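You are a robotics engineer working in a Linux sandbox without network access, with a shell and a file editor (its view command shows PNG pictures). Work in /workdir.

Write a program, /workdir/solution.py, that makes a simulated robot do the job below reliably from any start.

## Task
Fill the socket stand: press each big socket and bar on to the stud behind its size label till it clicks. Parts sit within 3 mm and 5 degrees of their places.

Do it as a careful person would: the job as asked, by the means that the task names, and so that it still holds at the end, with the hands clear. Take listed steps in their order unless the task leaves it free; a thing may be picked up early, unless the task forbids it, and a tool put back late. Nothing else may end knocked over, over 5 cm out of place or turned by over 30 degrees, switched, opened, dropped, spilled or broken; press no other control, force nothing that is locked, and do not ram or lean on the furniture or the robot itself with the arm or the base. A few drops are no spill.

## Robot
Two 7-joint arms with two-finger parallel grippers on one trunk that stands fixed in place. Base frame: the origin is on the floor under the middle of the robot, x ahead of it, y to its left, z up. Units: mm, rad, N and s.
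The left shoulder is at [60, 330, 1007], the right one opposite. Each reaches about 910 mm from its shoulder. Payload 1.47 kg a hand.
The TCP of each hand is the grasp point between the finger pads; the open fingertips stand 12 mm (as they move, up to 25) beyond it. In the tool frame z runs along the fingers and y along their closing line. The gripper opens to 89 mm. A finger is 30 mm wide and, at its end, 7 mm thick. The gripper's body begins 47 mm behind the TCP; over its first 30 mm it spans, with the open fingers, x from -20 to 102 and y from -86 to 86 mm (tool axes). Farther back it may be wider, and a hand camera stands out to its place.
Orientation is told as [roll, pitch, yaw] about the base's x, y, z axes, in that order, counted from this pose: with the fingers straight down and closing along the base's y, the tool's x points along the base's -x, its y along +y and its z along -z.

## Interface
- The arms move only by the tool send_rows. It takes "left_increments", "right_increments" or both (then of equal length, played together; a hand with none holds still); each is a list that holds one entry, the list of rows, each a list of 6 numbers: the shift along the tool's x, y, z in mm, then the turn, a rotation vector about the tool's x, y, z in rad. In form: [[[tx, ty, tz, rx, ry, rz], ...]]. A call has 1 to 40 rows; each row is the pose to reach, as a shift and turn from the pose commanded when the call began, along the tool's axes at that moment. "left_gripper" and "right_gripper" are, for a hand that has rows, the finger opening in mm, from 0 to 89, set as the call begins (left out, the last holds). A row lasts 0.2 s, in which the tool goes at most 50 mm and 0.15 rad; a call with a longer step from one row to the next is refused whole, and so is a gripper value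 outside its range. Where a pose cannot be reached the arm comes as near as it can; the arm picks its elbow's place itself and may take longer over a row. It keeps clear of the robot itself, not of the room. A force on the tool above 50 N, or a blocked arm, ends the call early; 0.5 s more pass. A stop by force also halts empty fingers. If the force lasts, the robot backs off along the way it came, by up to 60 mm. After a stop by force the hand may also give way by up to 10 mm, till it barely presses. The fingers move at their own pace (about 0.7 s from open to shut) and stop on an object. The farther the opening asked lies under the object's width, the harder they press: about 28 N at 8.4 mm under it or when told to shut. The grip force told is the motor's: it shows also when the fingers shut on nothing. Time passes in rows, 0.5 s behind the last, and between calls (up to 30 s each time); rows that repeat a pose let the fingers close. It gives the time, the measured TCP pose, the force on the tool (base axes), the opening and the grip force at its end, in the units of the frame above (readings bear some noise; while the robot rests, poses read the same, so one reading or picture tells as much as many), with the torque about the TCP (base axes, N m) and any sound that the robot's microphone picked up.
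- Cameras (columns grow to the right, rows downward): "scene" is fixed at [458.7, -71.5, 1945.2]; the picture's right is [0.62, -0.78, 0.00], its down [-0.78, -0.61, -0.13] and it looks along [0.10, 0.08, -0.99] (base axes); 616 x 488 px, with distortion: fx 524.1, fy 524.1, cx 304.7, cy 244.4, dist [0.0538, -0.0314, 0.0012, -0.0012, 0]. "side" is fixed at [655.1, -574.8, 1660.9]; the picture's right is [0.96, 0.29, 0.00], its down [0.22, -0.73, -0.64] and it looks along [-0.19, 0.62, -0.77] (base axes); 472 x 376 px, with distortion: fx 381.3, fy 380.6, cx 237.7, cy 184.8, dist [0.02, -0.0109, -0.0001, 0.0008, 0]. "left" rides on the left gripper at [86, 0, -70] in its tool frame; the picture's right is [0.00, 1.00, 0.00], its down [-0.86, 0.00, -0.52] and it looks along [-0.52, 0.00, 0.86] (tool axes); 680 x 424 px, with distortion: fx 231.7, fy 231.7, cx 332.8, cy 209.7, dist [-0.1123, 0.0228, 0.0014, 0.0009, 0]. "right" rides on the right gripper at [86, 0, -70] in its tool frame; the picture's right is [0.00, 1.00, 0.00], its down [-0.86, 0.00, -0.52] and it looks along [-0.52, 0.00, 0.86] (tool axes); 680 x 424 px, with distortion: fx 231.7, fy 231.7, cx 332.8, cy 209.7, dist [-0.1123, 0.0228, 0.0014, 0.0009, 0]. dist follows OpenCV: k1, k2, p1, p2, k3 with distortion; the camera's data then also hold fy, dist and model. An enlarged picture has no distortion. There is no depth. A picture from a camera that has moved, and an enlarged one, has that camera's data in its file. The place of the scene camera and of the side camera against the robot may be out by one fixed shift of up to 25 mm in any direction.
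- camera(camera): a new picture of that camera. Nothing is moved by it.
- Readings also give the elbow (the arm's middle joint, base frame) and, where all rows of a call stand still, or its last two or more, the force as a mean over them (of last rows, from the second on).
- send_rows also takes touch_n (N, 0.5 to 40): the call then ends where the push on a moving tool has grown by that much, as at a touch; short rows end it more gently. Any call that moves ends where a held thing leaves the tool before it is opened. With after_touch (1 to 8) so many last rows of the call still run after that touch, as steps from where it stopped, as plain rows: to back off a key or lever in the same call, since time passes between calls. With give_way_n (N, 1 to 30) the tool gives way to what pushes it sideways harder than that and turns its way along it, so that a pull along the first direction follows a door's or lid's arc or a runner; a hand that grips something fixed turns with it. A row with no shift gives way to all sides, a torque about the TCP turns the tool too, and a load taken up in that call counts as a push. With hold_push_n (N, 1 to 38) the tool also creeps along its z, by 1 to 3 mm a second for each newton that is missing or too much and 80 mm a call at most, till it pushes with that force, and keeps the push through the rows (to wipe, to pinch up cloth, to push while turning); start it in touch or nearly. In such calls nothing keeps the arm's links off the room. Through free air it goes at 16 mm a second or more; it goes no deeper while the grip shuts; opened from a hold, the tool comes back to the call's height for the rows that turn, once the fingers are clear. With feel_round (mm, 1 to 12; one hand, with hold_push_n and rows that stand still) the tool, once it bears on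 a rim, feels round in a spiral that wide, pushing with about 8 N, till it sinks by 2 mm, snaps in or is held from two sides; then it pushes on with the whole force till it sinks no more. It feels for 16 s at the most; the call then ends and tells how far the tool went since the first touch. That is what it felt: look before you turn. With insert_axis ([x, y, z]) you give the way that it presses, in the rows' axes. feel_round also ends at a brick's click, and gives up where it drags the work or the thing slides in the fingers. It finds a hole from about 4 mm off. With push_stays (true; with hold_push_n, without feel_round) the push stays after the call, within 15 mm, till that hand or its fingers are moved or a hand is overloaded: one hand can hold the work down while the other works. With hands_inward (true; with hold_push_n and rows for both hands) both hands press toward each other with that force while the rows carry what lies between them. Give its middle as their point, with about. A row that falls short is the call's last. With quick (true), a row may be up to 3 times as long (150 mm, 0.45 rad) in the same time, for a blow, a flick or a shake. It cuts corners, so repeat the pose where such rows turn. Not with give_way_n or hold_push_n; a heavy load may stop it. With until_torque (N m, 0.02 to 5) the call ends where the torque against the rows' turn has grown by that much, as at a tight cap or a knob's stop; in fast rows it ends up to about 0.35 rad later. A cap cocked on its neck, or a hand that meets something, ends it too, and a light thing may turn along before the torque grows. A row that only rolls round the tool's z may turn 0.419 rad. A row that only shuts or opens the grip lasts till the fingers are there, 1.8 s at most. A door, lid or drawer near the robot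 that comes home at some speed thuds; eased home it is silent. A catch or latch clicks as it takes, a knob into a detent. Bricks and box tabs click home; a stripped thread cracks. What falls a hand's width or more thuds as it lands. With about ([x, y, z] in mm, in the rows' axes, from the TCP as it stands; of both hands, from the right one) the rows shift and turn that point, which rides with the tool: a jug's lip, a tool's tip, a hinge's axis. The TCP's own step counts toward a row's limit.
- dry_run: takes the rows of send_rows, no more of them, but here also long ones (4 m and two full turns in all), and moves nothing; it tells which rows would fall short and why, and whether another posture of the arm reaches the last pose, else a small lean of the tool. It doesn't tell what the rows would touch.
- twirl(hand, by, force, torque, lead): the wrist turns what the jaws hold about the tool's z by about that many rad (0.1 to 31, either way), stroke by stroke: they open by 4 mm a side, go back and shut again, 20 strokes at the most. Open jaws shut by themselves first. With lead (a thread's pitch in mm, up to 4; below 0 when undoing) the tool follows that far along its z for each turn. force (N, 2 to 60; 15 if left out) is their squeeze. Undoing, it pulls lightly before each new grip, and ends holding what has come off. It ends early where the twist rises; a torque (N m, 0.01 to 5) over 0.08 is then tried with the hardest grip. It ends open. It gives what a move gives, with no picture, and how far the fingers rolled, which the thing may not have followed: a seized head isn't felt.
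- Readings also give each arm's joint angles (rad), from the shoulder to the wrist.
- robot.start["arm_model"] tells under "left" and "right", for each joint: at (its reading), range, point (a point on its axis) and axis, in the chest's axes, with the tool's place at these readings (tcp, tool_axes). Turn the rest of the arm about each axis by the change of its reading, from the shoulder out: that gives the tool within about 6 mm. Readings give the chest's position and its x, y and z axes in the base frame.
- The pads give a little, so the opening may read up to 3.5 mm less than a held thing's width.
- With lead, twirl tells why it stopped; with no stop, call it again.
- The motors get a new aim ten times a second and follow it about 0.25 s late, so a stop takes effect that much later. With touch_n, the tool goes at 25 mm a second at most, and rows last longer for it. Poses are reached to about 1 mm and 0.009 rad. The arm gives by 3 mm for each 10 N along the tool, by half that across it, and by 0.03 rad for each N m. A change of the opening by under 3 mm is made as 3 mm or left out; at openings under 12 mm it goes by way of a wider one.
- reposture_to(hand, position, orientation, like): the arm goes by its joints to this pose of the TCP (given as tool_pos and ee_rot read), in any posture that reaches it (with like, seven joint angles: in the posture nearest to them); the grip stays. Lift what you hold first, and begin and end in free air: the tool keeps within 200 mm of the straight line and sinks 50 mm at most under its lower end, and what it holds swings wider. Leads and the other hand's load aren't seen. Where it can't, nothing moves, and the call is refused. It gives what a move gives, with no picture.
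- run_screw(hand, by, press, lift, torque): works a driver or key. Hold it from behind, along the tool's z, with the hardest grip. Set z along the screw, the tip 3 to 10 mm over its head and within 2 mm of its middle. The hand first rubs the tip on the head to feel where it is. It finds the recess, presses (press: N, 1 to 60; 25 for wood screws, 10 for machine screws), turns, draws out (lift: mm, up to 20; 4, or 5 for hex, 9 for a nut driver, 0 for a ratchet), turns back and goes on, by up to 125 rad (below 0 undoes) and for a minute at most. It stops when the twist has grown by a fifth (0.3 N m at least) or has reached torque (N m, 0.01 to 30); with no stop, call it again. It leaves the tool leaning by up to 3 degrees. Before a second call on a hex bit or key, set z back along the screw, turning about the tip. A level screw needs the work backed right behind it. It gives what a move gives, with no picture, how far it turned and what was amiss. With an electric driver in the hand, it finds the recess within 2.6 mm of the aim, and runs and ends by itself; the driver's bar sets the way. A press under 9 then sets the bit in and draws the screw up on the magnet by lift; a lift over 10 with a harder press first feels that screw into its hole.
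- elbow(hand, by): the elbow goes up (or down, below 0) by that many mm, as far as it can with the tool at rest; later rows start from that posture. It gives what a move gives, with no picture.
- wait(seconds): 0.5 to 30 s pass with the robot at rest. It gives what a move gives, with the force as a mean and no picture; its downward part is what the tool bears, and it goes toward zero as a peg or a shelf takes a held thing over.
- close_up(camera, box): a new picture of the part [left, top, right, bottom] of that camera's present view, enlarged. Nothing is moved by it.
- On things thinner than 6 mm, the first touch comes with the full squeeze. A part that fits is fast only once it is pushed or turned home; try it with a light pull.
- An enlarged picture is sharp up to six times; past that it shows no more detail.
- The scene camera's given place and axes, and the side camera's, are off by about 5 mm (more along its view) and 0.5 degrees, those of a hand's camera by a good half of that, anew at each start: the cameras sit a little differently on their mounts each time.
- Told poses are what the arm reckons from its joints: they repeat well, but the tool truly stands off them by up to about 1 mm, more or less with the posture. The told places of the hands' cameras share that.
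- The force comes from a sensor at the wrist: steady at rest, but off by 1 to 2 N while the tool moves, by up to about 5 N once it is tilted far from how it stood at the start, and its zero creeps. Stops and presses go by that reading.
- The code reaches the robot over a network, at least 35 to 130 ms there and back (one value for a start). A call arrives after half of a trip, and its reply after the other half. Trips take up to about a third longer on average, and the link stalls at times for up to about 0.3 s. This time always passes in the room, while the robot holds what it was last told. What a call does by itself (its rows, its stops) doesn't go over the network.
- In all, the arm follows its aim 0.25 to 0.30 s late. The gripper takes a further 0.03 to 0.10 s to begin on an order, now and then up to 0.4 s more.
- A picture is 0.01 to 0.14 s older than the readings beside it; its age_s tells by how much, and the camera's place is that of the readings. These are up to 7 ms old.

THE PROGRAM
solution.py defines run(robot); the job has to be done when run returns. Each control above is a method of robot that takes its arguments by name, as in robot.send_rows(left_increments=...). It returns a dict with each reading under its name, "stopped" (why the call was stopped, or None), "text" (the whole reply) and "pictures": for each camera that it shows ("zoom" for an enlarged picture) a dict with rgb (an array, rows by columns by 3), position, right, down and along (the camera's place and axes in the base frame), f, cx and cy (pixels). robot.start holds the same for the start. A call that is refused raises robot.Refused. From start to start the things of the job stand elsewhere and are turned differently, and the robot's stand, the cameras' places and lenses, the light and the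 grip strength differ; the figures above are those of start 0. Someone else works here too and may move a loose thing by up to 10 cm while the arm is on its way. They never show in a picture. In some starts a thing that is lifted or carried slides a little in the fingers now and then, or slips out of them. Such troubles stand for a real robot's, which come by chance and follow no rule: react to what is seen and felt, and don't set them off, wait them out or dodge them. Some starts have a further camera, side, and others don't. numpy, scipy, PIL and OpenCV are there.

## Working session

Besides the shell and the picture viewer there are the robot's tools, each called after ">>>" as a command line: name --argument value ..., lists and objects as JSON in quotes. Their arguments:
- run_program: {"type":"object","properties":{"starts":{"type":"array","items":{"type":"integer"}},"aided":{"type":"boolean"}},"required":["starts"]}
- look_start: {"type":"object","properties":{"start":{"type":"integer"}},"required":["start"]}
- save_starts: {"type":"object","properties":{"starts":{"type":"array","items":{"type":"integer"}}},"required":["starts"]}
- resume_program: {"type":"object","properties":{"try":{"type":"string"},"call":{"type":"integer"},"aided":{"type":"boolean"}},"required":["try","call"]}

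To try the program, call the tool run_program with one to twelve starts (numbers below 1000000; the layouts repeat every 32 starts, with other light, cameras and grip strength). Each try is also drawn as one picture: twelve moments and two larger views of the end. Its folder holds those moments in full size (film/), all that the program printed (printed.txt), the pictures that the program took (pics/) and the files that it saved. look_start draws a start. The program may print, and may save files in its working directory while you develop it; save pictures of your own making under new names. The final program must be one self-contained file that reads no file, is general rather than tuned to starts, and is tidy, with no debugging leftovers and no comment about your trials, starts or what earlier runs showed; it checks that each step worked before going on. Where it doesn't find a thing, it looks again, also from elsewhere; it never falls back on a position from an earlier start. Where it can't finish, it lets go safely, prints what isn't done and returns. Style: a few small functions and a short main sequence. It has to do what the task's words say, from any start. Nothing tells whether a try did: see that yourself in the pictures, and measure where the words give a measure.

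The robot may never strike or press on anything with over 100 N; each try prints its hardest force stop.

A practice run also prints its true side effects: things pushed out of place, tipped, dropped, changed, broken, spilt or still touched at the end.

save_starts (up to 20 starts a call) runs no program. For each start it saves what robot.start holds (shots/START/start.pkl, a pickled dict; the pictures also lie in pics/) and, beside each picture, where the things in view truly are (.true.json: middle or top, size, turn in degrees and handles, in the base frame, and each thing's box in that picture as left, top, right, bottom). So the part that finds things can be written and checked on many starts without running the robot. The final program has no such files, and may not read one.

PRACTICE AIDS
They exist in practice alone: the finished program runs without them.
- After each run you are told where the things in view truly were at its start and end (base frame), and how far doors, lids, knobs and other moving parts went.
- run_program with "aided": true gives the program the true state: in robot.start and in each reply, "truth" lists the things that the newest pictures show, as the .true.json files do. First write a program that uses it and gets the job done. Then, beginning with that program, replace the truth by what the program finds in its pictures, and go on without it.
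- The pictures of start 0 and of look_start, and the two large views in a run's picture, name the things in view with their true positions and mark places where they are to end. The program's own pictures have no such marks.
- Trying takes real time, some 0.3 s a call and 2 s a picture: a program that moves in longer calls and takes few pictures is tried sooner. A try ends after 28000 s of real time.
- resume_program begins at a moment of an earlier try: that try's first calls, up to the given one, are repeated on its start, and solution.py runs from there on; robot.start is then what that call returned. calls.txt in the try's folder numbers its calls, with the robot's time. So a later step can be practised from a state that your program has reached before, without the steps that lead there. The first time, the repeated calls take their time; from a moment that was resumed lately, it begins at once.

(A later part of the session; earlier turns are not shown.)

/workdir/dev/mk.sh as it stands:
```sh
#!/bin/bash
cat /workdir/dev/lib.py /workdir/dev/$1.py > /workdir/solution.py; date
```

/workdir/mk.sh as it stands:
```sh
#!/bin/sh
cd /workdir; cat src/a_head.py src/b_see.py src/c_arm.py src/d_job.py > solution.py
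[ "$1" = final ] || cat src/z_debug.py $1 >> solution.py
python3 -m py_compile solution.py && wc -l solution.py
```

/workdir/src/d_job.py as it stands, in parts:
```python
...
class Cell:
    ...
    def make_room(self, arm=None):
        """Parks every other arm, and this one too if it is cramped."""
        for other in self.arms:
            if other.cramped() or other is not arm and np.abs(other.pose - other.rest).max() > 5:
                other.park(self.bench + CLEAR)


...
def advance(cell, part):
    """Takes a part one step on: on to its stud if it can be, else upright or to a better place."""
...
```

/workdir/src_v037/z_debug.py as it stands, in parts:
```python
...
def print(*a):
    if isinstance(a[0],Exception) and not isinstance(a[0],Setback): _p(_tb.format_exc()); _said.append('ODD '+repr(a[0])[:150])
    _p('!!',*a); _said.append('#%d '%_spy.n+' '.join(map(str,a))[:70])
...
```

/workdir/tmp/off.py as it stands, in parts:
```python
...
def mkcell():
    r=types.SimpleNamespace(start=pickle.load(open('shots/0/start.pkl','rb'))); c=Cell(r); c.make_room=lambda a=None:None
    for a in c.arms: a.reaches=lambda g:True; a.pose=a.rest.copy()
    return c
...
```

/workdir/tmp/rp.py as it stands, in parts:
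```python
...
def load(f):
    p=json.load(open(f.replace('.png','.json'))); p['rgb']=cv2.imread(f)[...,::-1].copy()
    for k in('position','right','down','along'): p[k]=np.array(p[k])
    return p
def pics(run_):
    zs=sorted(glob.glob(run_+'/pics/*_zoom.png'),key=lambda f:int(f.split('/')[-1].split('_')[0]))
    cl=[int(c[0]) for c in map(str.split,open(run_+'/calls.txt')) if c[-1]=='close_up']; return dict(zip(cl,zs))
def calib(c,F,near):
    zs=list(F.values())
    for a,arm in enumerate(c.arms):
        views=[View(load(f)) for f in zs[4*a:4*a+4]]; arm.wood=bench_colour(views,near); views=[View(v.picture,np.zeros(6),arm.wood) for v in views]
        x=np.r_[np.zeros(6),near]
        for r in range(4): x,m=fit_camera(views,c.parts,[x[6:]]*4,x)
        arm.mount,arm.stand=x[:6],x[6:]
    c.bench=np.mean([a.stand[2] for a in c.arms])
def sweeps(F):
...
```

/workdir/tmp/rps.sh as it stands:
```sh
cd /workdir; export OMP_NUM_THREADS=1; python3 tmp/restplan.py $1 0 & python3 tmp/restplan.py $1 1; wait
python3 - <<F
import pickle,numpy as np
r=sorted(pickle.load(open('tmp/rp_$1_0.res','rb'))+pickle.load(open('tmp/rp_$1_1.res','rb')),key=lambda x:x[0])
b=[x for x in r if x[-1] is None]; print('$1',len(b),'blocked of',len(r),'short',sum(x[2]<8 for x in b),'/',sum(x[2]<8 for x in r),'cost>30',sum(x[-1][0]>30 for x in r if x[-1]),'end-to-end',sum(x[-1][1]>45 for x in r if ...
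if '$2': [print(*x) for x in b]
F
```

```bash
cd /workdir; cat tmp/off.py; python3 tmp/pl638.py; ls runs/037_start638984 runs/037_start638984/film; cat tmp/rest.py
```

```text
import sys,pickle,time,types
sys.path.insert(0,'.')
exec(''.join(open('src/%s.py'%n).read() for n in ('a_head','b_see','c_arm','d_job')))
np.set_printoptions(precision=1,suppress=True,linewidth=200)
NAMES=['short ten','short twelve','short thirteen','short fourteen','short fifteen','short seventeen','short nineteen','short twenty-two','deep thirteen','deep seventeen','deep nineteen','deep twenty-one','deep twenty-four','short half-inch bar','long half-inch bar']
def unpack(p): return dict(p,rgb=cv2.imdecode(p['jpg'],1))
def mkcell():
    r=types.SimpleNamespace(start=pickle.load(open('shots/0/start.pkl','rb'))); c=Cell(r); c.make_room=lambda a=None:None
    for a in c.arms: a.reaches=lambda g:True; a.pose=a.rest.copy()
    return c
if __name__=='__main__':
  for s in map(int,sys.argv[1:]):
    d=pickle.load(open('runs/011_start%d/data.pkl'%s,'rb')); c=mkcell()
    for a in c.arms: a.stand=d['stand_'+a.side]-[0,0,12,0]
    [p.update(rgb=p['rgb'][:int(p['cy']+.15*p['f'])]) for p in d['survey']]; t0=time.time()
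    survey(c,[View(p,d['mount_'+p['side']]) for p in d['survey']]); print('survey',time.time()-t0,[p.name for p in c.parts if p.foot is None])
    t0=time.time(); h=c.terrain(c.arms[0]).heights; print('terrain',time.time()-t0); cv2.imwrite('tmp/a.png',np.dstack([np.clip(h*2.,0,255).astype(np.uint8)]*2+[c.bare*60+h])[::-1,::-1])
    for p,n in zip(c.parts,NAMES): p.yaw=d['truth'][n]['yaw']
    for _ in range(40):
        if not c.waiting(): break
        p=min(c.waiting(),key=lambda part:(part.setbacks,part.length//50,not part.upright)); t0=time.time()
        try: arm,g,grip,goal,on=plan(c,p,12+8*p.setbacks)
        except Blocked as e: print(e); p.setbacks+=1; continue
        print('%8s'%p.name,' ' if p.upright else 'L',arm.side,g,goal,on,'%.1fs'%(time.time()-t0))
        if on: p.seated=True
        else:
            turn=Rotation.from_euler('z',goal[3],degrees=True); p.foot,p.axis=goal[:3]+turn.apply(grip.foot),turn.apply(grip.axis); p.relays+=1; p.yaw=goal[3]+grip.turn
898.9252152620124 [array([497.4,  23.9, 898.2, -82. ]), array([498.9,  21.5, 899.6, -82. ])]
left 0 now 92 [30.  0.  5.] ov 9.2 ph 5.0 st 0.0 | [  0.  -12.3   5. ] ov 9.5 ph 2.5 st 0.0 | [15.  -8.2  8. ] ov 9.9 ph 3.5 st 0.0
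left 0 dense 971 [20. 20.  3.] ov 4.1 ph 5.0 st 0.0 | [30. 20.  3.] ov 4.1 ph 5.0 st 0.0 | [30.  22.3  3. ] ov 4.8 ph 4.5 st 0.0
left 90 now 132 [45.  0.  5.] ov -3.0 ph 9.6 st 0.9 | [45.  3.  5.] ov -1.6 ph 6.4 st 0.9 | [45.  6.  5.] ov -1.6 ph 3.2 st 0.9
left 90 dense 1901 [ 20.  -13.3   2. ] ov -8.6 ph 7.8 st 0.9 | [ 20.  -13.3   3. ] ov -7.6 ph 6.2 st 0.9 | [ 20.  -13.3   4. ] ov -6.6 ph 4.6 st 0.9
left 180 now 0 
left 180 dense 0 
left 270 now 132 [-30.   6.   5.] ov -0.9 ph 5.3 st 0.5 | [-30.   9.   5.] ov 1.1 ph 7.6 st 0.5 | [-30.   6.   8.] ov 2.1 ph 0.1 st 0.5
left 270 dense 1901 [-20.   13.3   2. ] ov -8.6 ph 7.8 st 0.5 | [-20.   13.3   3. ] ov -7.6 ph 6.2 st 0.5 | [-20.   13.3   4. ] ov -6.6 ph 4.6 st 0.5
right 0 now 101 [30.  -4.1  8. ] ov 7.5 ph 4.5 st 0.3 | [15.  -4.1  5. ] ov 8.1 ph 4.5 st 0.3 | [45.   4.1  5. ] ov 8.7 ph 5.0 st 0.3
right 0 dense 1146 [-40. -20.  10.] ov 0.7 ph 5.0 st 0.3 | [10. 20.  2.] ov 3.1 ph 5.0 st 0.3 | [ 0. 20.  2.] ov 3.1 ph 3.5 st 0.3
right 90 now 131 [45.  0.  5.] ov -3.0 ph 9.6 st 0.8 | [45.  3.  5.] ov -1.6 ph 6.4 st 0.7 | [30. -9.  5.] ov -0.9 ph 7.6 st 0.1
right 90 dense 1571 [ 20.  -17.1   2. ] ov -9.9 ph 9.7 st 0.1 | [ 20. -19.   3.] ov -8.9 ph 9.8 st 0.1 | [ 20.  -17.1   3. ] ov -8.9 ph 8.1 st 0.1
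right 180 now 92 [-30.    4.1   8. ] ov 7.5 ph 4.5 st 1.1 | [-15.    4.1   5. ] ov 8.1 ph 4.5 st 1.1 | [-30.   0.   5.] ov 9.2 ph 5.0 st 1.1
right 180 dense 1146 [40. 20. 10.] ov 0.7 ph 5.0 st 1.1 | [-10. -20.   2.] ov 3.1 ph 5.0 st 1.2 | [  0. -20.   2.] ov 3.1 ph 3.5 st 1.2
right 270 now 0 
right 270 dense 0 
runs/037_start638984:
calls.txt
film
film.png
pics
printed.txt
solution.py

runs/037_start638984/film:
00_0s.png
01_47s.png
02_98s.png
03_175s.png
04_274s.png
05_448s.png
06_726s.png
07_895s.png
08_1104s.png
09_1366s.png
10_1689s.png
11_2021s.png
import sys,pickle; sys.path.insert(0,'tmp'); from off import *
rng=np.random.default_rng(int(sys.argv[1])); out=[]
X,Y=np.moveaxis(lattice(np.arange(-300,300,.5),np.arange(-200,200,.5)),2,0)
base=np.where((abs(X)<186)&(abs(Y)<66),12.,0)
for r in ROWS: base[(abs(X)<175)&(abs(Y-r)<11)]=16
parts=socket_set()
for p in parts:
    d=np.maximum(abs(X-p.stud[0]),abs(Y-p.stud[1])); base[d<12]=20; base[d<6.35]=33
while len(out)<int(sys.argv[2]):
    order=np.r_[rng.permutation(8),8+rng.permutation(5),13,14]; k=rng.integers(15); p=parts[order[k]]; seated=list(order[:k]); H=base.copy()
    for j in seated: H[np.hypot(X-parts[j].stud[0],Y-parts[j].stud[1])<parts[j].radius]=20+parts[j].length
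    s=np.r_[np.linspace(0,p.length,int(p.length/2.5))]; a=np.radians(np.arange(-90,91,15))
    S,A=np.meshgrid(s,a); R=p.radius_at(S); loc=np.stack([S-p.length/2,R*np.sin(A),-R*np.cos(A)],-1).reshape(-1,3)
    def height(q):
        M=Rotation.from_euler('yz',np.c_[-q[:,3],q[:,2]],degrees=True).as_matrix(); w=loc@M.transpose(0,2,1)
        i=np.clip(((w[...,0]+q[:,:1]+300)*2).round().astype(int),0,1199); j=np.clip(((w[...,1]+q[:,1:2]+200)*2).round().astype(int),0,799)
        return (H[i,j]-w[...,2]).max(1)
    q=np.r_[p.stud[0]+rng.normal()*45,p.stud[1]*.5+rng.normal()*30,rng.uniform(0,360),0]; z=height(q[None])[0]
    for it in range(60):
        d=rng.normal(size=(80,4))*np.array([2,2,5,7])*rng.choice([.3,1,2],(80,1)); t=q+d; t[:,3]=t[:,3].clip(-60,60); h=height(t)
        fr=h+.12*np.hypot(d[:,0],d[:,1])+.12*abs(np.radians(d[:,2]))*p.length/4; b=fr.argmin()
        if fr[b]<z: q,z=t[b],h[b]
    if z>48 or z<p.radius+6: continue
    out.append((order[k],seated,np.r_[q[:2],z],q[2],q[3],np.r_[rng.uniform(490,635),rng.uniform(-40,175),900,rng.uniform(-99,-82)+180*(rng.random()<.2)]))
pickle.dump(out,open('tmp/rest%s.pkl'%sys.argv[1],'wb'))
```

```bash
cd /workdir; sh tmp/rps.sh cur 1
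```

```text
cur 28 blocked of 200 short 6 / 116 cost>30 2 end-to-end 95
10 12 5 [-96. -52.  23.] 28 -2 None
18 bar 75 13 [12. 77. 19.] -68 12 None
22 13 deep 9 [-156.    9.   23.] -28 -2 None
39 bar 75 13 [120.  33.  24.] 66 1 None
40 21 deep 10 [19.  6. 26.] -12 0 None
41 bar 75 13 [76. 24. 24.] 79 2 None
42 bar 75 13 [82. 26. 25.] -79 -7 None
44 19 deep 11 [-106.    6.   25.] -13 0 None
58 15 4 [86.  7. 23.] -48 0 None
73 17 deep 12 [-82.  22.  27.] 73 -4 None
79 14 6 [51.  5. 23.] 38 0 None
86 15 4 [-6.  5. 23.] -55 0 None
88 bar 75 13 [13.  2. 22.] -13 -3 None
94 19 deep 10 [-22.   9.  25.] 13 0 None
97 bar 75 13 [73.  6. 22.] -13 -3 None
115 24 deep 11 [-65.   8.  28.] -13 0 None
129 14 6 [ 7.  4. 23.] 57 -2 None
134 17 deep 11 [-66.   7.  24.] -9 0 None
139 19 4 [ 92. -54.  25.] -33 0 None
147 24 deep 9 [104.  12.  31.] 36 2 None
149 bar 75 13 [79. 22. 25.] 88 -7 None
151 bar 125 14 [134.   1.  22.] -8 -2 None
160 13 deep 11 [-80.  28.  26.] 67 -7 None
164 bar 75 13 [25. 71. 20.] 87 14 None
180 21 deep 11 [61.  7. 26.] 13 0 None
192 bar 125 14 [107.  -0.  22.] 6 -1 None
195 19 deep 11 [-81.  22.  28.] 69 4 None
196 bar 75 13 [111.  11.  22.] -1 -3 None
```

```bash
cd /workdir; cat tmp/rp.py; python3 - <<'F'
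import sys,pickle; sys.path.insert(0,'tmp'); from rp import *
F=pics('runs/037_start638984'); S=sweeps(F); c=mkcell(); calib(c,F,np.array([497,23,900,-82.]))
for a in c.arms: print(a.side,a.mount.round(2).tolist(),a.stand.round(2).tolist(),a.wood)
d=pickle.load(open('tmp/s638.pkl','rb'))
for p,x in zip(c.parts,d['parts']): print(p.name,x)
print(np.round(d['parts'][4][0],2).tolist(),np.round(d['parts'][4][1],4).tolist())
F
```

```text
import sys,json,glob,pickle; sys.path.insert(0,'tmp'); from off import *
def load(f):
    p=json.load(open(f.replace('.png','.json'))); p['rgb']=cv2.imread(f)[...,::-1].copy()
    for k in('position','right','down','along'): p[k]=np.array(p[k])
    return p
def pics(run_):
    zs=sorted(glob.glob(run_+'/pics/*_zoom.png'),key=lambda f:int(f.split('/')[-1].split('_')[0]))
    cl=[int(c[0]) for c in map(str.split,open(run_+'/calls.txt')) if c[-1]=='close_up']; return dict(zip(cl,zs))
def calib(c,F,near):
    zs=list(F.values())
    for a,arm in enumerate(c.arms):
        views=[View(load(f)) for f in zs[4*a:4*a+4]]; arm.wood=bench_colour(views,near); views=[View(v.picture,np.zeros(6),arm.wood) for v in views]
        x=np.r_[np.zeros(6),near]
        for r in range(4): x,m=fit_camera(views,c.parts,[x[6:]]*4,x)
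        arm.mount,arm.stand=x[:6],x[6:]
    c.bench=np.mean([a.stand[2] for a in c.arms])
def sweeps(F):
    ns=list(F); z=[json.load(open(F[n].replace('.png','.json')))['position'][2] for n in ns]; out=[]; cur=[]
    for n,h in zip(ns,z):
        if abs(h-1240)<5: cur.append(n)
        else: 
            if len(cur)>=18: out+=[cur[i:i+18] for i in range(0,len(cur)-17,18)]
            cur=[]
    if len(cur)>=18: out+=[cur[i:i+18] for i in range(0,len(cur)-17,18)]
    return out
left [-2.06, 2.16, -1.64, -0.1, 0.05, 0.53] [497.37, 24.63, 898.17, -81.9] [185. 151. 108.]
right [-1.93, -0.61, -11.09, -0.06, -0.12, 0.03] [498.78, 21.97, 899.68, -81.99] [171. 139. 102.]
10 (array([449.6, 172.7, 918.2]), array([0., 0., 1.]), True, False)
12 (array([456.6, 298.6, 909.9]), array([-0.1,  1. ,  0. ]), False, False)
13 (array([461.8,  85.5, 918.2]), array([0., 0., 1.]), True, False)
14 (array([467.9,  42. , 918.2]), array([0., 0., 1.]), True, False)
15 (array([481.8, -17.1, 930.2]), array([ 0.8, -0.4, -0.3]), False, True)
17 (array([ 531. , -271.4,  898.9]), array([0., 0., 1.]), False, False)
19 (array([382.6, 288.1, 898.9]), array([0., 0., 1.]), False, False)
22 (array([508.2, 331.9, 913.9]), array([-0.3, -1. ,  0. ]), False, False)
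13 deep (array([ 578.5, -213.2,  898.9]), array([0., 0., 1.]), False, False)
17 deep (array([566.1, 305.4, 898.9]), array([0., 0., 1.]), False, False)
19 deep (array([424.4, 461.9, 911.9]), array([ 0., -1.,  0.]), False, False)
21 deep (array([587.1, 254.9, 898.9]), array([0., 0., 1.]), False, False)
24 deep (array([566.8, 365.5, 898.9]), array([0., 0., 1.]), False, False)
bar 75 (array([ 583.5, -337.4,  911.7]), array([-1. ,  0.2, -0.1]), False, False)
bar 125 (array([ 646.2, -139. ,  898.9]), array([0., 0., 1.]), False, False)
[481.79, -17.11, 930.23] [0.8371, -0.4488, -0.3128]
```

View /workdir/runs/037_start638984/film.png

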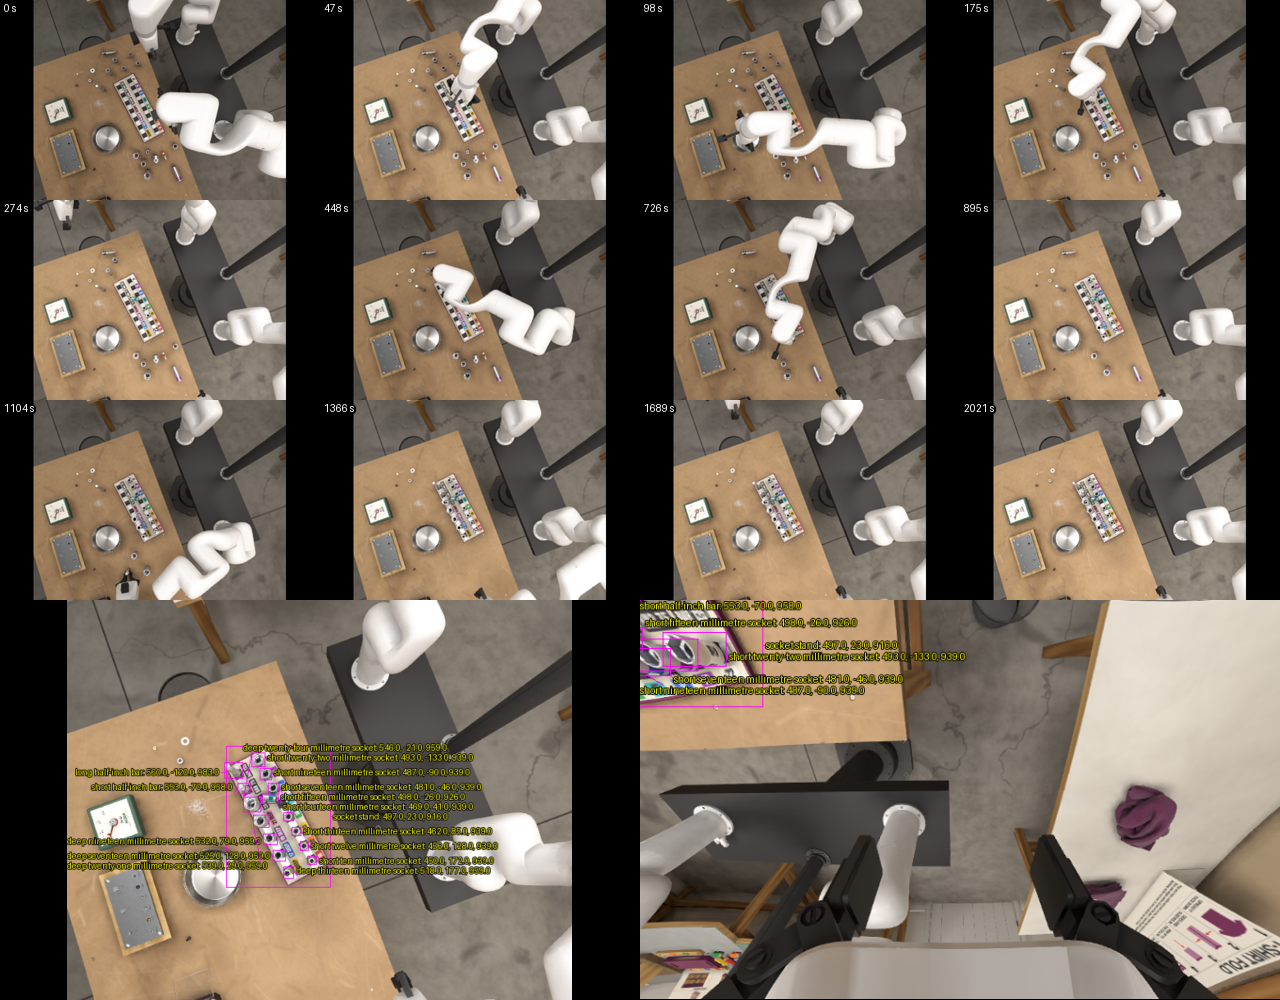

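```bash
cd /workdir; cat > tmp/h638.py <<'F'

def find_stand(cell):
    for arm,x in zip(cell.arms,([-2.06,2.16,-1.64,-.1,.05,.53,497.37,24.63,898.17,-81.9],[-1.93,-.61,-11.09,-.06,-.12,.03,498.78,21.97,899.68,-81.99])):
        arm.mount,arm.stand=np.array(x[:6]),np.array(x[6:])
    cell.make_room(); cell.bench=898.9
    for arm in cell.arms: arm.wood=np.float32(WOODS[arm.side])
    for p in cell.parts: p.seated=p.name in('13','14','10')
_once=[1]
_fa=find_astray
def find_astray(cell,views):
    p=cell.parts[4]
    if _once and p.foot is None: _once.pop(); p.foot,p.axis,p.astray=np.array([481.79,-17.11,930.23]),np.array([.8371,-.4488,-.3128]),True
    else: _fa(cell,views)
def fill(cell,_f=fill):
    keep=cell.parts[4]
    while not keep.seated and keep.foot is not None and keep.setbacks<12:
        try: advance(cell,keep)
        except Blocked: keep.setbacks+=1; keep.waited+=1
        except Setback: keep.setbacks+=1; raise
    if keep.seated:
        for p in cell.parts: p.seated=True
_run2=run
def run(robot):
    robot.start['pictures']={s:robot.camera(camera=s)['pictures'][s] for s in('left','right')}
    _run2(robot)
WOODS={'left': [185.,151.,108.], 'right': [171.,139.,102.]}
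F
./mk.sh tmp/h638.py
```

```text
1572 solution.py
```

>>> resume_program --try "037_start638984" --call 156 --aided true

```text
start 638984: the program ran to its end; ended at 634 s after 206 calls; force stops 0; side effects: none; picture: runs/038_start638984/film.png
truly, at the start (base frame, mm): socket stand middle [497.0, 23.0, 916.0], turned -82.0 degrees; short ten millimetre socket middle [531.0, 263.0, 919.0], turned -92.0 degrees; short twelve millimetre socket middle [456.0, 317.0, 911.0], turned 94.0 degrees; short thirteen millimetre socket middle [439.0, -268.0, 919.0], turned -117.0 degrees; short fourteen millimetre socket middle [500.0, -207.0, 919.0], turned -113.0 degrees; short fifteen millimetre socket middle [416.0, -207.0, 919.0], turned -97.0 degrees; short seventeen millimetre socket middle [530.0, -270.0, 919.0], turned -101.0 degrees; short nineteen millimetre socket middle [384.0, 287.0, 919.0], turned -102.0 degrees; short twenty-two millimetre socket middle [504.0, 314.0, 915.0], turned -105.0 degrees; deep thirteen millimetre socket middle [578.0, -212.0, 938.0], turned -92.0 degrees; deep seventeen millimetre socket middle [567.0, 305.0, 938.0], turned -78.0 degrees; deep nineteen millimetre socket middle [427.0, 422.0, 913.0], turned 34.0 degrees; deep twenty-one millimetre socket middle [588.0, 254.0, 938.0], turned -71.0 degrees; deep twenty-four millimetre socket middle [568.0, 365.0, 938.0], turned -70.0 degrees; short half-inch bar middle [546.0, -328.0, 910.0], turned 167.0 degrees; long half-inch bar middle [646.0, -139.0, 962.0], turned -98.0 degrees
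truly, at the end (base frame, mm): socket stand middle [497.0, 23.0, 916.0], turned -82.0 degrees; short ten millimetre socket middle [450.0, 172.0, 939.0], turned -82.0 degrees; short twelve millimetre socket middle [456.0, 317.0, 911.0], turned 94.0 degrees; short thirteen millimetre socket middle [462.0, 85.0, 939.0], turned -84.0 degrees; short fourteen millimetre socket middle [469.0, 41.0, 939.0], turned -80.0 degrees; short fifteen millimetre socket middle [475.0, -3.0, 939.0], turned -171.0 degrees; short seventeen millimetre socket middle [530.0, -270.0, 919.0], turned -101.0 degrees; short nineteen millimetre socket middle [384.0, 287.0, 919.0], turned -102.0 degrees; short twenty-two millimetre socket middle [504.0, 314.0, 915.0], turned -105.0 degrees; deep thirteen millimetre socket middle [578.0, -212.0, 938.0], turned -92.0 degrees; deep seventeen millimetre socket middle [567.0, 305.0, 938.0], turned -78.0 degrees; deep nineteen millimetre socket middle [427.0, 422.0, 913.0], turned 34.0 degrees; deep twenty-one millimetre socket middle [588.0, 254.0, 938.0], turned -71.0 degrees; deep twenty-four millimetre socket middle [568.0, 365.0, 938.0], turned -70.0 degrees; short half-inch bar middle [546.0, -328.0, 910.0], turned 167.0 degrees; long half-inch bar middle [646.0, -139.0, 962.0], turned -98.0 degrees
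B 15 | B 15 | B 15 | #49 the fingers did not close on 15 | #103 the right arm was stopped: stopped in row 12 (right hand): the held th | #203 Not on their studs: none | VERDICT 12 [  1. 189. -28.] t90; 17 [  50. -224.  -20.] t0; 19 [-102.  377.  -20.] t0; 22 [ 12. 447. -24.] t90; 13 deep [  61. -389.  -20.] t0; 17 deep [ 43. 177. -20.] t0; 19 deep [-104.  344.  -46.] t90; 21 deep [ 50. 225. -20.] t0; 24 deep [ 23. 386. -20.] t0; bar 75 [  -6. -258.  -48.] t94; bar 125 [ 87. -19. -20.] t0 | calls 204 pics 61 clock 634 cpu 89 elbow 1211 MB 584
```

```bash
cd /workdir; cut -c1-220 runs/038_start638984/dbg.txt | head -70
```

```text
survey #43 t=314: 12(L); 15(ASTRAY); 17; 19; 22(L); 13 deep; 17 deep; 19 deep(L); 21 deep; 24 deep; bar 75(L); bar 125;
== 15 #43 t=314 ASTRAY [481.8 -17.1 930.2] [ 83.7 -44.9 -31.3] err [-0.3  0.4 -1.7] yaw -16.0 tilt 104
   BLOCKED 15
== 15 #43 t=314 ASTRAY [481.8 -17.1 930.2] [ 83.7 -44.9 -31.3] err [-0.3  0.4 -1.7] yaw -16.0 tilt 104
   BLOCKED 15
== 15 #43 t=314 ASTRAY [481.8 -17.1 930.2] [ 83.7 -44.9 -31.3] err [-0.3  0.4 -1.7] yaw -16.0 tilt 104
   BLOCKED 15
== 15 #43 t=314 ASTRAY [481.8 -17.1 930.2] [ 83.7 -44.9 -31.3] err [-0.3  0.4 -1.7] yaw -16.0 tilt 104
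   plan left [488.5 -42.8 949.7  61.8  45. ] -> [529.5 483.7 929.4  60.   45. ] lay cost 28
   [truth] 15 moved [498.0, -26.0, 926.0] -> [511.0, -24.0, 922.0] tilt 90 yaw -164.0->-105.0 (call 49)
!! the fingers did not close on 15
   stand [ 0.1 -0.5 -0.   0. ] labels 13 off [0. 0. 0. 0. 0.] False J[ 0.  -0.3 -0.3  1.9  0.   1.1 -0.3]
   stand [-0.  -0.7  0.1 -0.1] labels 13 off [0. 0. 0. 0. 0.] False J[ 0.4 -0.3 -0.5  1.9 -0.1  1.1 -0.2]
survey #94 t=400: 12(L); 15(ASTRAY); 17; 19; 22(L); 13 deep; 17 deep; 19 deep(L); 21 deep; 24 deep; bar 75(L); bar 125;
   SURVEY BAD 15 err [-0.3 -5.  -5. ] yaw 15.0 tilt 90
== 15 #94 t=400 ASTRAY [491.9 -26.9 915.3] [ 99.  -10.9   9.2] err [-0.3 -5.  -5. ] yaw 15.0 tilt 90
   plan right [513.  -29.3 940.2  -6.3   0. ] -> [ 463.4 -237.1  932.7   40.    -5.3] lay cost 26
   picked #102 gap 22.1 off [-0.3  4.8  0.7 -0.1  0.2] INHAND [-1.2  0.2  5. ] t90 y-7 J[ 0.3  0.3  0.3  1.8 -0.1  1.1  0.8]
      #103 [ 529.4 -153.   976.6] F [ 0.1  0.1 -0.2] gap 0.0 stopped in row 12 (right hand): the held thing left the tool; the commanded pose is now the measured one 
!! the right arm was stopped: stopped in row 12 (right hand): the held thing left the tool; the commanded pose is now the measured one
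   stand [-0.1 -0.1 -0.  -0.1] labels 12 off [0. 0. 0. 0. 0.] False J[-0.1 -0.3 -0.2  1.9  0.   1.1 -0.3]
   stand [ 0.  -0.1  0.  -0. ] labels 12 off [0. 0. 0. 0. 0.] False J[ 0.3 -0.3 -0.5  1.9 -0.1  1.1 -0.2]
survey #149 t=505: 12(L); 15(ASTRAY); 17; 19; 22(L); 13 deep; 17 deep; 19 deep(L); 21 deep; 24 deep; bar 75(L); bar 125;
== 15 #149 t=505 ASTRAY [ 508.  -100.9  921.3] [83.1 54.9  9.5] err [ 2.8 -1.5  1.1] yaw -40.0 tilt 90
   plan right [521.3 -92.1 943.3  33.5  15. ] -> [ 459.2 -240.7  930.3   40.     9.6] lay cost 14
   picked #156 gap 21.6 off [-0.7 -0.3  0.8  0.3  0.3] INHAND [-1.8  0.4 -1.1] t90 y34 J[ 0.2  0.   0.2  2.2  0.   0.7 -0.1]
   let go F [ 0.6 -0.1  0.7] [ 459.5 -240.7  934.8   40.     9.4] J[ 0.1 -0.3  0.1  2.5  0.1  0.8 -0.6]
== 15 #160 t=557 
   seen 15 [ 445.4 -256.2  909.9] lying 41 err [-0.2 -0.8 -1.1] yaw -39.0 tilt 90
   plan right [ 467.3 -237.2  930.5   41.   -30. ] -> [ 449.7 -222.2  927.9  -60.    60. ] stand cost 0
   picked #168 gap 22.1 off [-0.5  0.2  0.2  0.  -0.1] INHAND [ 0.7 -0.1  1.1] t90 y41 J[ 0.1  0.3  0.2  1.8 -0.2  1.6 -0.3]
   elbow right J[-0.5 -0.6  1.   2.6 -0.5  0.7  1.6] [ 464.  -232.1  965.3  -45.6   47.1]
   let go F [-4.3 -2.   0.3] [ 449.5 -222.3  928.6  -59.8   60. ] J[ 0.2  0.   0.6  2.4 -1.1  1.4  2.4]
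== 15 #176 t=588 
   seen 15 [ 458.8 -241.4  898.9]  err [-0.2 -2.4 -1.1] yaw -0.5 tilt 0
   plan right [ 458.8 -241.4  937.9   25.     0. ] -> [475.3  -4.  958.6  72.4   0. ] seat cost 0
   picked #185 gap 22.1 off [-0.   0.1  0.2  0.1  0. ] INHAND [1.  0.1 0.4] t0 y0 J[ 0.6 -0.2 -0.3  2.3 -0.1  1.  -0.2]
   slide [0.] 0.73
   stand [-0.3  0.2  0.   0.1] labels 5 off [-0.  -0.1 -0.1 -0.2 -0.1] INHAND [1.  0.6 0.7] t0 y0 J[ 0.8  0.2 -0.1  1.7  0.   1.2 -0.6]
      #192 [474.7  -3.3 967.6] F [-0.5 -0.7  2.7] gap 22.1  
      #193 [474.8  -3.3 965.1] F [-0.3 -0.2  2.3] gap 22.1  
      #194 [474.7  -3.2 964.4] F [-1.4 -1.1  5.8] gap 22.1  
      #195 [474.8  -3.2 963.8] F [-2.  -2.1  8.1] gap 22.1  
   enter h 5.0 F [-1.9 -1.7  8.3] False TRUE [ 0.9 -1.2  5. ] t0 y1
      #196 [474.5  -3.6 962.8] F [-0.9 -1.7 10.5] gap 22.1  
      #197 [474.4  -3.3 958.8] F [ 0.1 -0.4  8.4] gap 22.1  snap
   ENGAGED 15 True click True pitch 0 depth -0.0 TRUE [-0.1 -1.5  0. ] t0 y1
   let go F [ 4.7  3.7 -0.2] [474.3  -3.3 958.8  72.8   0.3] J[ 0.8  0.2 -0.2  1.8  0.   1.1 -0.6]
!! Not on their studs: none
VERDICT 12 [  1. 189. -28.] t90; 17 [  50. -224.  -20.] t0; 19 [-102.  377.  -20.] t0; 22 [ 12. 447. -24.] t90; 13 deep [  61. -389.  -20.] t0; 17 deep [ 43. 177. -20.] t0; 19 deep [-104.  344.  -46.] t90; 21 deep [ 50. 
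calls 204 pics 61 clock 634 cpu 89 elbow 1211 MB 584
```

```bash
cd /workdir; ./mk.sh final; awk 'length>120' solution.py | wc -l; grep -n -i "truth\|debug\|pickle\|open(" solution.py; cp solution.py tmp/final_039.py; mkdir -p src_v039; cp src/* src_v039/
```

```text
1433 solution.py
0
```

>>> run_program --starts '[700001,711114,722227,733340,744453,755566]'

```text
start 700001: the program ran to its end; ended at 1010 s after 567 calls; force stops 0; side effects: none; picture: runs/039_start700001/film.png
truly, at the start (base frame, mm): socket stand middle [537.0, 173.0, 916.0], turned -89.0 degrees; short ten millimetre socket middle [648.0, 427.0, 919.0], turned -76.0 degrees; short twelve millimetre socket middle [505.0, 457.0, 919.0], turned -84.0 degrees; short thirteen millimetre socket middle [490.0, -120.0, 919.0], turned -71.0 degrees; short fourteen millimetre socket middle [587.0, -50.0, 919.0], turned -114.0 degrees; short fifteen millimetre socket middle [526.0, -54.0, 911.0], turned 118.0 degrees; short seventeen millimetre socket middle [523.0, -174.0, 912.0], turned -31.0 degrees; short nineteen millimetre socket middle [491.0, 408.0, 919.0], turned -111.0 degrees; short twenty-two millimetre socket middle [659.0, 337.0, 919.0], turned -132.0 degrees; deep thirteen millimetre socket middle [634.0, -74.0, 938.0], turned -102.0 degrees; deep seventeen millimetre socket middle [645.0, 482.0, 938.0], turned -91.0 degrees; deep nineteen millimetre socket middle [562.0, 514.0, 938.0], turned -74.0 degrees; deep twenty-one millimetre socket middle [684.0, 281.0, 938.0], turned -65.0 degrees; deep twenty-four millimetre socket middle [691.0, 525.0, 938.0], turned -89.0 degrees; short half-inch bar middle [700.0, -91.0, 937.0], turned -119.0 degrees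; long half-inch bar middle [698.0, 20.0, 962.0], turned -73.0 degrees
truly, at the end (base frame, mm): socket stand middle [537.0, 173.0, 916.0], turned -89.0 degrees; short ten millimetre socket middle [509.0, 327.0, 939.0], turned -89.0 degrees; short twelve millimetre socket middle [509.0, 283.0, 939.0], turned -87.0 degrees; short thirteen millimetre socket middle [510.0, 239.0, 939.0], turned -88.0 degrees; short fourteen millimetre socket middle [511.0, 195.0, 939.0], turned -177.0 degrees; short fifteen millimetre socket middle [512.0, 151.0, 939.0], turned -178.0 degrees; short seventeen millimetre socket middle [512.0, 107.0, 939.0], turned -178.0 degrees; short nineteen millimetre socket middle [513.0, 63.0, 939.0], turned -178.0 degrees; short twenty-two millimetre socket middle [514.0, 19.0, 939.0], turned -177.0 degrees; deep thirteen millimetre socket middle [577.0, 324.0, 959.0], turned -88.0 degrees; deep seventeen millimetre socket middle [577.0, 274.0, 959.0], turned -177.0 degrees; deep nineteen millimetre socket middle [578.0, 224.0, 959.0], turned -179.0 degrees; deep twenty-one millimetre socket middle [579.0, 174.0, 959.0], turned -90.0 degrees; deep twenty-four millimetre socket middle [580.0, 124.0, 959.0], turned -179.0 degrees; short half-inch bar middle [581.0, 74.0, 958.0], turned -89.0 degrees; long half-inch bar middle [582.0, 24.0, 983.0], turned -90.0 degrees
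14 is gone
Not on their studs: none

start 711114: the program ran to its end; ended at 828 s after 480 calls; force stops 1, the hardest at 50 N; side effects: none; picture: runs/039_start711114/film.png
truly, at the start (base frame, mm): socket stand middle [534.0, -25.0, 916.0], turned 82.0 degrees; short ten millimetre socket middle [542.0, 197.0, 919.0], turned -85.0 degrees; short twelve millimetre socket middle [440.0, 306.0, 919.0], turned -102.0 degrees; short thirteen millimetre socket middle [466.0, -337.0, 919.0], turned -98.0 degrees; short fourteen millimetre socket middle [515.0, -279.0, 919.0], turned -115.0 degrees; short fifteen millimetre socket middle [455.0, -267.0, 919.0], turned -141.0 degrees; short seventeen millimetre socket middle [517.0, -344.0, 919.0], turned -104.0 degrees; short nineteen millimetre socket middle [468.0, 203.0, 919.0], turned -88.0 degrees; short twenty-two millimetre socket middle [522.0, 247.0, 919.0], turned -96.0 degrees; deep thirteen millimetre socket middle [592.0, -290.0, 911.0], turned -145.0 degrees; deep seventeen millimetre socket middle [600.0, 271.0, 938.0], turned -74.0 degrees; deep nineteen millimetre socket middle [499.0, 320.0, 938.0], turned -102.0 degrees; deep twenty-one millimetre socket middle [647.0, 226.0, 938.0], turned -84.0 degrees; deep twenty-four millimetre socket middle [595.0, 337.0, 938.0], turned -89.0 degrees; short half-inch bar middle [589.0, -358.0, 937.0], turned -111.0 degrees; long half-inch bar middle [672.0, -236.0, 962.0], turned -105.0 degrees
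truly, at the end (base frame, mm): socket stand middle [534.0, -25.0, 916.0], turned 83.0 degrees; short ten millimetre socket middle [539.0, -181.0, 939.0], turned -8.0 degrees; short twelve millimetre socket middle [545.0, -137.0, 939.0], turned 171.0 degrees; short thirteen millimetre socket middle [551.0, -93.0, 939.0], turned -7.0 degrees; short fourteen millimetre socket middle [557.0, -50.0, 939.0], turned -96.0 degrees; short fifteen millimetre socket middle [562.0, -6.0, 939.0], turned -98.0 degrees; short seventeen millimetre socket middle [568.0, 37.0, 939.0], turned -9.0 degrees; short nineteen millimetre socket middle [574.0, 81.0, 939.0], turned -97.0 degrees; short twenty-two millimetre socket middle [579.0, 125.0, 939.0], turned -8.0 degrees; deep thirteen millimetre socket middle [473.0, -167.0, 959.0], turned -99.0 degrees; deep seventeen millimetre socket middle [479.0, -118.0, 959.0], turned -98.0 degrees; deep nineteen millimetre socket middle [485.0, -69.0, 959.0], turned 171.0 degrees; deep twenty-one millimetre socket middle [492.0, -19.0, 959.0], turned -100.0 degrees; deep twenty-four millimetre socket middle [499.0, 30.0, 959.0], turned 173.0 degrees; short half-inch bar middle [505.0, 80.0, 958.0], turned -7.0 degrees; long half-inch bar middle [512.0, 130.0, 983.0], turned -97.0 degrees
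Not on their studs: none

start 722227: the program ran to its end; ended at 1387 s after 794 calls; force stops 0; side effects: none; picture: runs/039_start722227/film.png
truly, at the start (base frame, mm): socket stand middle [500.0, 65.0, 916.0], turned -89.0 degrees; short ten millimetre socket middle [584.0, 284.0, 911.0], turned 22.0 degrees; short twelve millimetre socket middle [487.0, 345.0, 919.0], turned -118.0 degrees; short thirteen millimetre socket middle [432.0, -209.0, 919.0], turned -104.0 degrees; short fourteen millimetre socket middle [546.0, -198.0, 919.0], turned -129.0 degrees; short fifteen millimetre socket middle [482.0, -160.0, 919.0], turned -134.0 degrees; short seventeen millimetre socket middle [639.0, -89.0, 919.0], turned -141.0 degrees; short nineteen millimetre socket middle [432.0, 305.0, 919.0], turned -93.0 degrees; short twenty-two millimetre socket middle [550.0, 367.0, 919.0], turned -90.0 degrees; deep thirteen millimetre socket middle [635.0, -159.0, 938.0], turned -117.0 degrees; deep seventeen millimetre socket middle [598.0, 397.0, 938.0], turned -68.0 degrees; deep nineteen millimetre socket middle [483.0, 457.0, 913.0], turned -127.0 degrees; deep twenty-one millimetre socket middle [646.0, 312.0, 938.0], turned -62.0 degrees; deep twenty-four millimetre socket middle [604.0, 474.0, 916.0], turned 136.0 degrees; short half-inch bar middle [543.0, -306.0, 937.0], turned -106.0 degrees; long half-inch bar middle [726.0, -128.0, 962.0], turned -87.0 degrees
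truly, at the end (base frame, mm): socket stand middle [500.0, 65.0, 916.0], turned -89.0 degrees; short ten millimetre socket middle [471.0, 218.0, 939.0], turned 1.0 degrees; short twelve millimetre socket middle [472.0, 174.0, 939.0], turned -177.0 degrees; short thirteen millimetre socket middle [473.0, 130.0, 939.0], turned -89.0 degrees; short fourteen millimetre socket middle [474.0, 86.0, 939.0], turned 1.0 degrees; short fifteen millimetre socket middle [474.0, 42.0, 939.0], turned -89.0 degrees; short seventeen millimetre socket middle [475.0, -2.0, 939.0], turned -89.0 degrees; short nineteen millimetre socket middle [476.0, -46.0, 939.0], turned -179.0 degrees; short twenty-two millimetre socket middle [476.0, -90.0, 939.0], turned -178.0 degrees; deep thirteen millimetre socket middle [540.0, 215.0, 959.0], turned -89.0 degrees; deep seventeen millimetre socket middle [541.0, 165.0, 959.0], turned -90.0 degrees; deep nineteen millimetre socket middle [542.0, 115.0, 959.0], turned -90.0 degrees; deep twenty-one millimetre socket middle [542.0, 66.0, 959.0], turned -90.0 degrees; deep twenty-four millimetre socket middle [543.0, 15.0, 959.0], turned -91.0 degrees; short half-inch bar middle [544.0, -35.0, 958.0], turned -89.0 degrees; long half-inch bar middle [544.0, -85.0, 983.0], turned -88.0 degrees
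the right arm was stopped: stopped in row 8 (right hand): the held thing left the tool; the commanded pose is now the measured one
the right arm was stopped: stopped in row 16 (right hand): the held thing left the tool; the commanded pose is now the measured one
the right arm was stopped: stopped in row 5 (right hand): the held thing left the tool; the commanded pose is now the measured one
the right arm was stopped: stopped in row 16 (right hand): the held thing left the tool; the commanded pose is now the measured one
Not on their studs: none

start 733340: the program ran to its end; ended at 1117 s after 632 calls; force stops 0; side effects: none; picture: runs/039_start733340/film.png
truly, at the start (base frame, mm): socket stand middle [536.0, -24.0, 916.0], turned -83.0 degrees; short ten millimetre socket middle [523.0, 240.0, 919.0], turned -94.0 degrees; short twelve millimetre socket middle [442.0, 256.0, 911.0], turned -133.0 degrees; short thirteen millimetre socket middle [445.0, -328.0, 919.0], turned -88.0 degrees; short fourteen millimetre socket middle [596.0, -258.0, 919.0], turned -119.0 degrees; short fifteen millimetre socket middle [480.0, -256.0, 919.0], turned -134.0 degrees; short seventeen millimetre socket middle [556.0, -314.0, 912.0], turned -148.0 degrees; short nineteen millimetre socket middle [474.0, 201.0, 919.0], turned -100.0 degrees; short twenty-two millimetre socket middle [497.0, 308.0, 919.0], turned -100.0 degrees; deep thirteen millimetre socket middle [691.0, -207.0, 938.0], turned -116.0 degrees; deep seventeen millimetre socket middle [597.0, 236.0, 912.0], turned 177.0 degrees; deep nineteen millimetre socket middle [541.0, 360.0, 938.0], turned -94.0 degrees; deep twenty-one millimetre socket middle [603.0, 201.0, 938.0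], turned -82.0 degrees; deep twenty-four millimetre socket middle [593.0, 325.0, 938.0], turned -92.0 degrees; short half-inch bar middle [711.0, -390.0, 937.0], turned -70.0 degrees; long half-inch bar middle [671.0, -318.0, 962.0], turned -70.0 degrees
truly, at the end (base frame, mm): socket stand middle [536.0, -24.0, 916.0], turned -83.0 degrees; short ten millimetre socket middle [491.0, 125.0, 939.0], turned -172.0 degrees; short twelve millimetre socket middle [497.0, 82.0, 939.0], turned 98.0 degrees; short thirteen millimetre socket middle [502.0, 38.0, 939.0], turned -81.0 degrees; short fourteen millimetre socket middle [507.0, -6.0, 939.0], turned -82.0 degrees; short fifteen millimetre socket middle [513.0, -49.0, 939.0], turned -84.0 degrees; short seventeen millimetre socket middle [518.0, -93.0, 939.0], turned -83.0 degrees; short nineteen millimetre socket middle [523.0, -137.0, 939.0], turned -173.0 degrees; short twenty-two millimetre socket middle [529.0, -180.0, 939.0], turned -172.0 degrees; deep thirteen millimetre socket middle [559.0, 129.0, 959.0], turned -83.0 degrees; deep seventeen millimetre socket middle [566.0, 80.0, 959.0], turned 96.0 degrees; deep nineteen millimetre socket middle [572.0, 30.0, 959.0], turned -172.0 degrees; deep twenty-one millimetre socket middle [578.0, -19.0, 958.0], turned -84.0 degrees; deep twenty-four millimetre socket middle [584.0, -69.0, 958.0], turned -174.0 degrees; short half-inch bar middle [590.0, -119.0, 958.0], turned -82.0 degrees; long half-inch bar middle [596.0, -168.0, 983.0], turned -82.0 degrees
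19 is gone
the left arm was stopped: stopped in row 21 (left hand): the held thing left the tool; the commanded pose is now the measured one
Not on their studs: none

start 744453: the program ran to its end; ended at 1281 s after 776 calls; force stops 0; side effects: none; picture: runs/039_start744453/film.png
truly, at the start (base frame, mm): socket stand middle [562.0, 18.0, 916.0], turned -89.0 degrees; short ten millimetre socket middle [568.0, 264.0, 919.0], turned -89.0 degrees; short twelve millimetre socket middle [533.0, 312.0, 919.0], turned -83.0 degrees; short thirteen millimetre socket middle [574.0, -292.0, 919.0], turned -81.0 degrees; short fourteen millimetre socket middle [558.0, -231.0, 911.0], turned -80.0 degrees; short fifteen millimetre socket middle [490.0, -221.0, 919.0], turned -87.0 degrees; short seventeen millimetre socket middle [625.0, -262.0, 919.0], turned -79.0 degrees; short nineteen millimetre socket middle [489.0, 246.0, 913.0], turned -9.0 degrees; short twenty-two millimetre socket middle [619.0, 319.0, 919.0], turned -120.0 degrees; deep thirteen millimetre socket middle [697.0, -200.0, 938.0], turned -66.0 degrees; deep seventeen millimetre socket middle [647.0, 256.0, 938.0], turned -93.0 degrees; deep nineteen millimetre socket middle [581.0, 400.0, 913.0], turned -74.0 degrees; deep twenty-one millimetre socket middle [669.0, 135.0, 938.0], turned -112.0 degrees; deep twenty-four millimetre socket middle [681.0, 410.0, 938.0], turned -66.0 degrees; short half-inch bar middle [698.0, -327.0, 910.0], turned -31.0 degrees; long half-inch bar middle [714.0, -255.0, 962.0], turned -74.0 degrees
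truly, at the end (base frame, mm): socket stand middle [562.0, 18.0, 916.0], turned -89.0 degrees; short ten millimetre socket middle [532.0, 171.0, 939.0], turned -179.0 degrees; short twelve millimetre socket middle [533.0, 127.0, 939.0], turned -88.0 degrees; short thirteen millimetre socket middle [534.0, 83.0, 939.0], turned -87.0 degrees; short fourteen millimetre socket middle [535.0, 39.0, 939.0], turned 91.0 degrees; short fifteen millimetre socket middle [536.0, -5.0, 939.0], turned -88.0 degrees; short seventeen millimetre socket middle [537.0, -49.0, 939.0], turned -88.0 degrees; short nineteen millimetre socket middle [539.0, -93.0, 939.0], turned 90.0 degrees; short twenty-two millimetre socket middle [540.0, -137.0, 939.0], turned -178.0 degrees; deep thirteen millimetre socket middle [600.0, 169.0, 959.0], turned 0.0 degrees; deep seventeen millimetre socket middle [601.0, 119.0, 958.0], turned -86.0 degrees; deep nineteen millimetre socket middle [603.0, 68.0, 959.0], turned 2.0 degrees; deep twenty-one millimetre socket middle [604.0, 19.0, 958.0], turned -87.0 degrees; deep twenty-four millimetre socket middle [605.0, -31.0, 959.0], turned -178.0 degrees; short half-inch bar middle [606.0, -81.0, 958.0], turned -88.0 degrees; long half-inch bar middle [608.0, -131.0, 983.0], turned -88.0 degrees
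the left arm was stopped: stopped in row 15 (left hand): the held thing left the tool; the commanded pose is now the measured one
the left arm was stopped: stopped in row 5 (left hand): the held thing left the tool; the commanded pose is now the measured one
the left arm was stopped: stopped in row 5 (left hand): the held thing left the tool; the commanded pose is now the measured one
Not on their studs: none

start 755566: the program ran to its end; ended at 1070 s after 594 calls; force stops 0; side effects: none; picture: runs/039_start755566/film.png
truly, at the start (base frame, mm): socket stand middle [513.0, 112.0, 916.0], turned -91.0 degrees; short ten millimetre socket middle [640.0, 228.0, 911.0], turned -18.0 degrees; short twelve millimetre socket middle [504.0, 401.0, 911.0], turned 77.0 degrees; short thirteen millimetre socket middle [464.0, -171.0, 919.0], turned -117.0 degrees; short fourteen millimetre socket middle [658.0, 17.0, 919.0], turned -80.0 degrees; short fifteen millimetre socket middle [479.0, -114.0, 919.0], turned -127.0 degrees; short seventeen millimetre socket middle [619.0, -111.0, 919.0], turned -141.0 degrees; short nineteen millimetre socket middle [473.0, 335.0, 913.0], turned -9.0 degrees; short twenty-two millimetre socket middle [572.0, 405.0, 919.0], turned -94.0 degrees; deep thirteen millimetre socket middle [680.0, -74.0, 938.0], turned -71.0 degrees; deep seventeen millimetre socket middle [560.0, 461.0, 938.0], turned -96.0 degrees; deep nineteen millimetre socket middle [509.0, 515.0, 938.0], turned -125.0 degrees; deep twenty-one millimetre socket middle [633.0, 335.0, 914.0], turned -50.0 degrees; deep twenty-four millimetre socket middle [633.0, 476.0, 938.0], turned -55.0 degrees; short half-inch bar middle [733.0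, -241.0, 910.0], turned -68.0 degrees; long half-inch bar middle [618.0, -174.0, 962.0], turned -60.0 degrees
truly, at the end (base frame, mm): socket stand middle [513.0, 112.0, 916.0], turned -91.0 degrees; short ten millimetre socket middle [488.0, 266.0, 939.0], turned 89.0 degrees; short twelve millimetre socket middle [488.0, 222.0, 939.0], turned 89.0 degrees; short thirteen millimetre socket middle [487.0, 178.0, 939.0], turned -91.0 degrees; short fourteen millimetre socket middle [487.0, 134.0, 939.0], turned -2.0 degrees; short fifteen millimetre socket middle [486.0, 90.0, 939.0], turned -91.0 degrees; short seventeen millimetre socket middle [486.0, 46.0, 939.0], turned -89.0 degrees; short nineteen millimetre socket middle [485.0, 2.0, 939.0], turned 91.0 degrees; short twenty-two millimetre socket middle [485.0, -42.0, 939.0], turned -90.0 degrees; deep thirteen millimetre socket middle [556.0, 262.0, 959.0], turned -90.0 degrees; deep seventeen millimetre socket middle [556.0, 211.0, 958.0], turned -179.0 degrees; deep nineteen millimetre socket middle [555.0, 161.0, 959.0], turned 180.0 degrees; deep twenty-one millimetre socket middle [555.0, 111.0, 958.0], turned 88.0 degrees; deep twenty-four millimetre socket middle [554.0, 61.0, 959.0], turned -91.0 degrees; short half-inch bar middle [554.0, 11.0, 958.0], turned -91.0 degrees; long half-inch bar middle [553.0, -39.0, 983.0], turned -2.0 degrees
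Not on their studs: none
```

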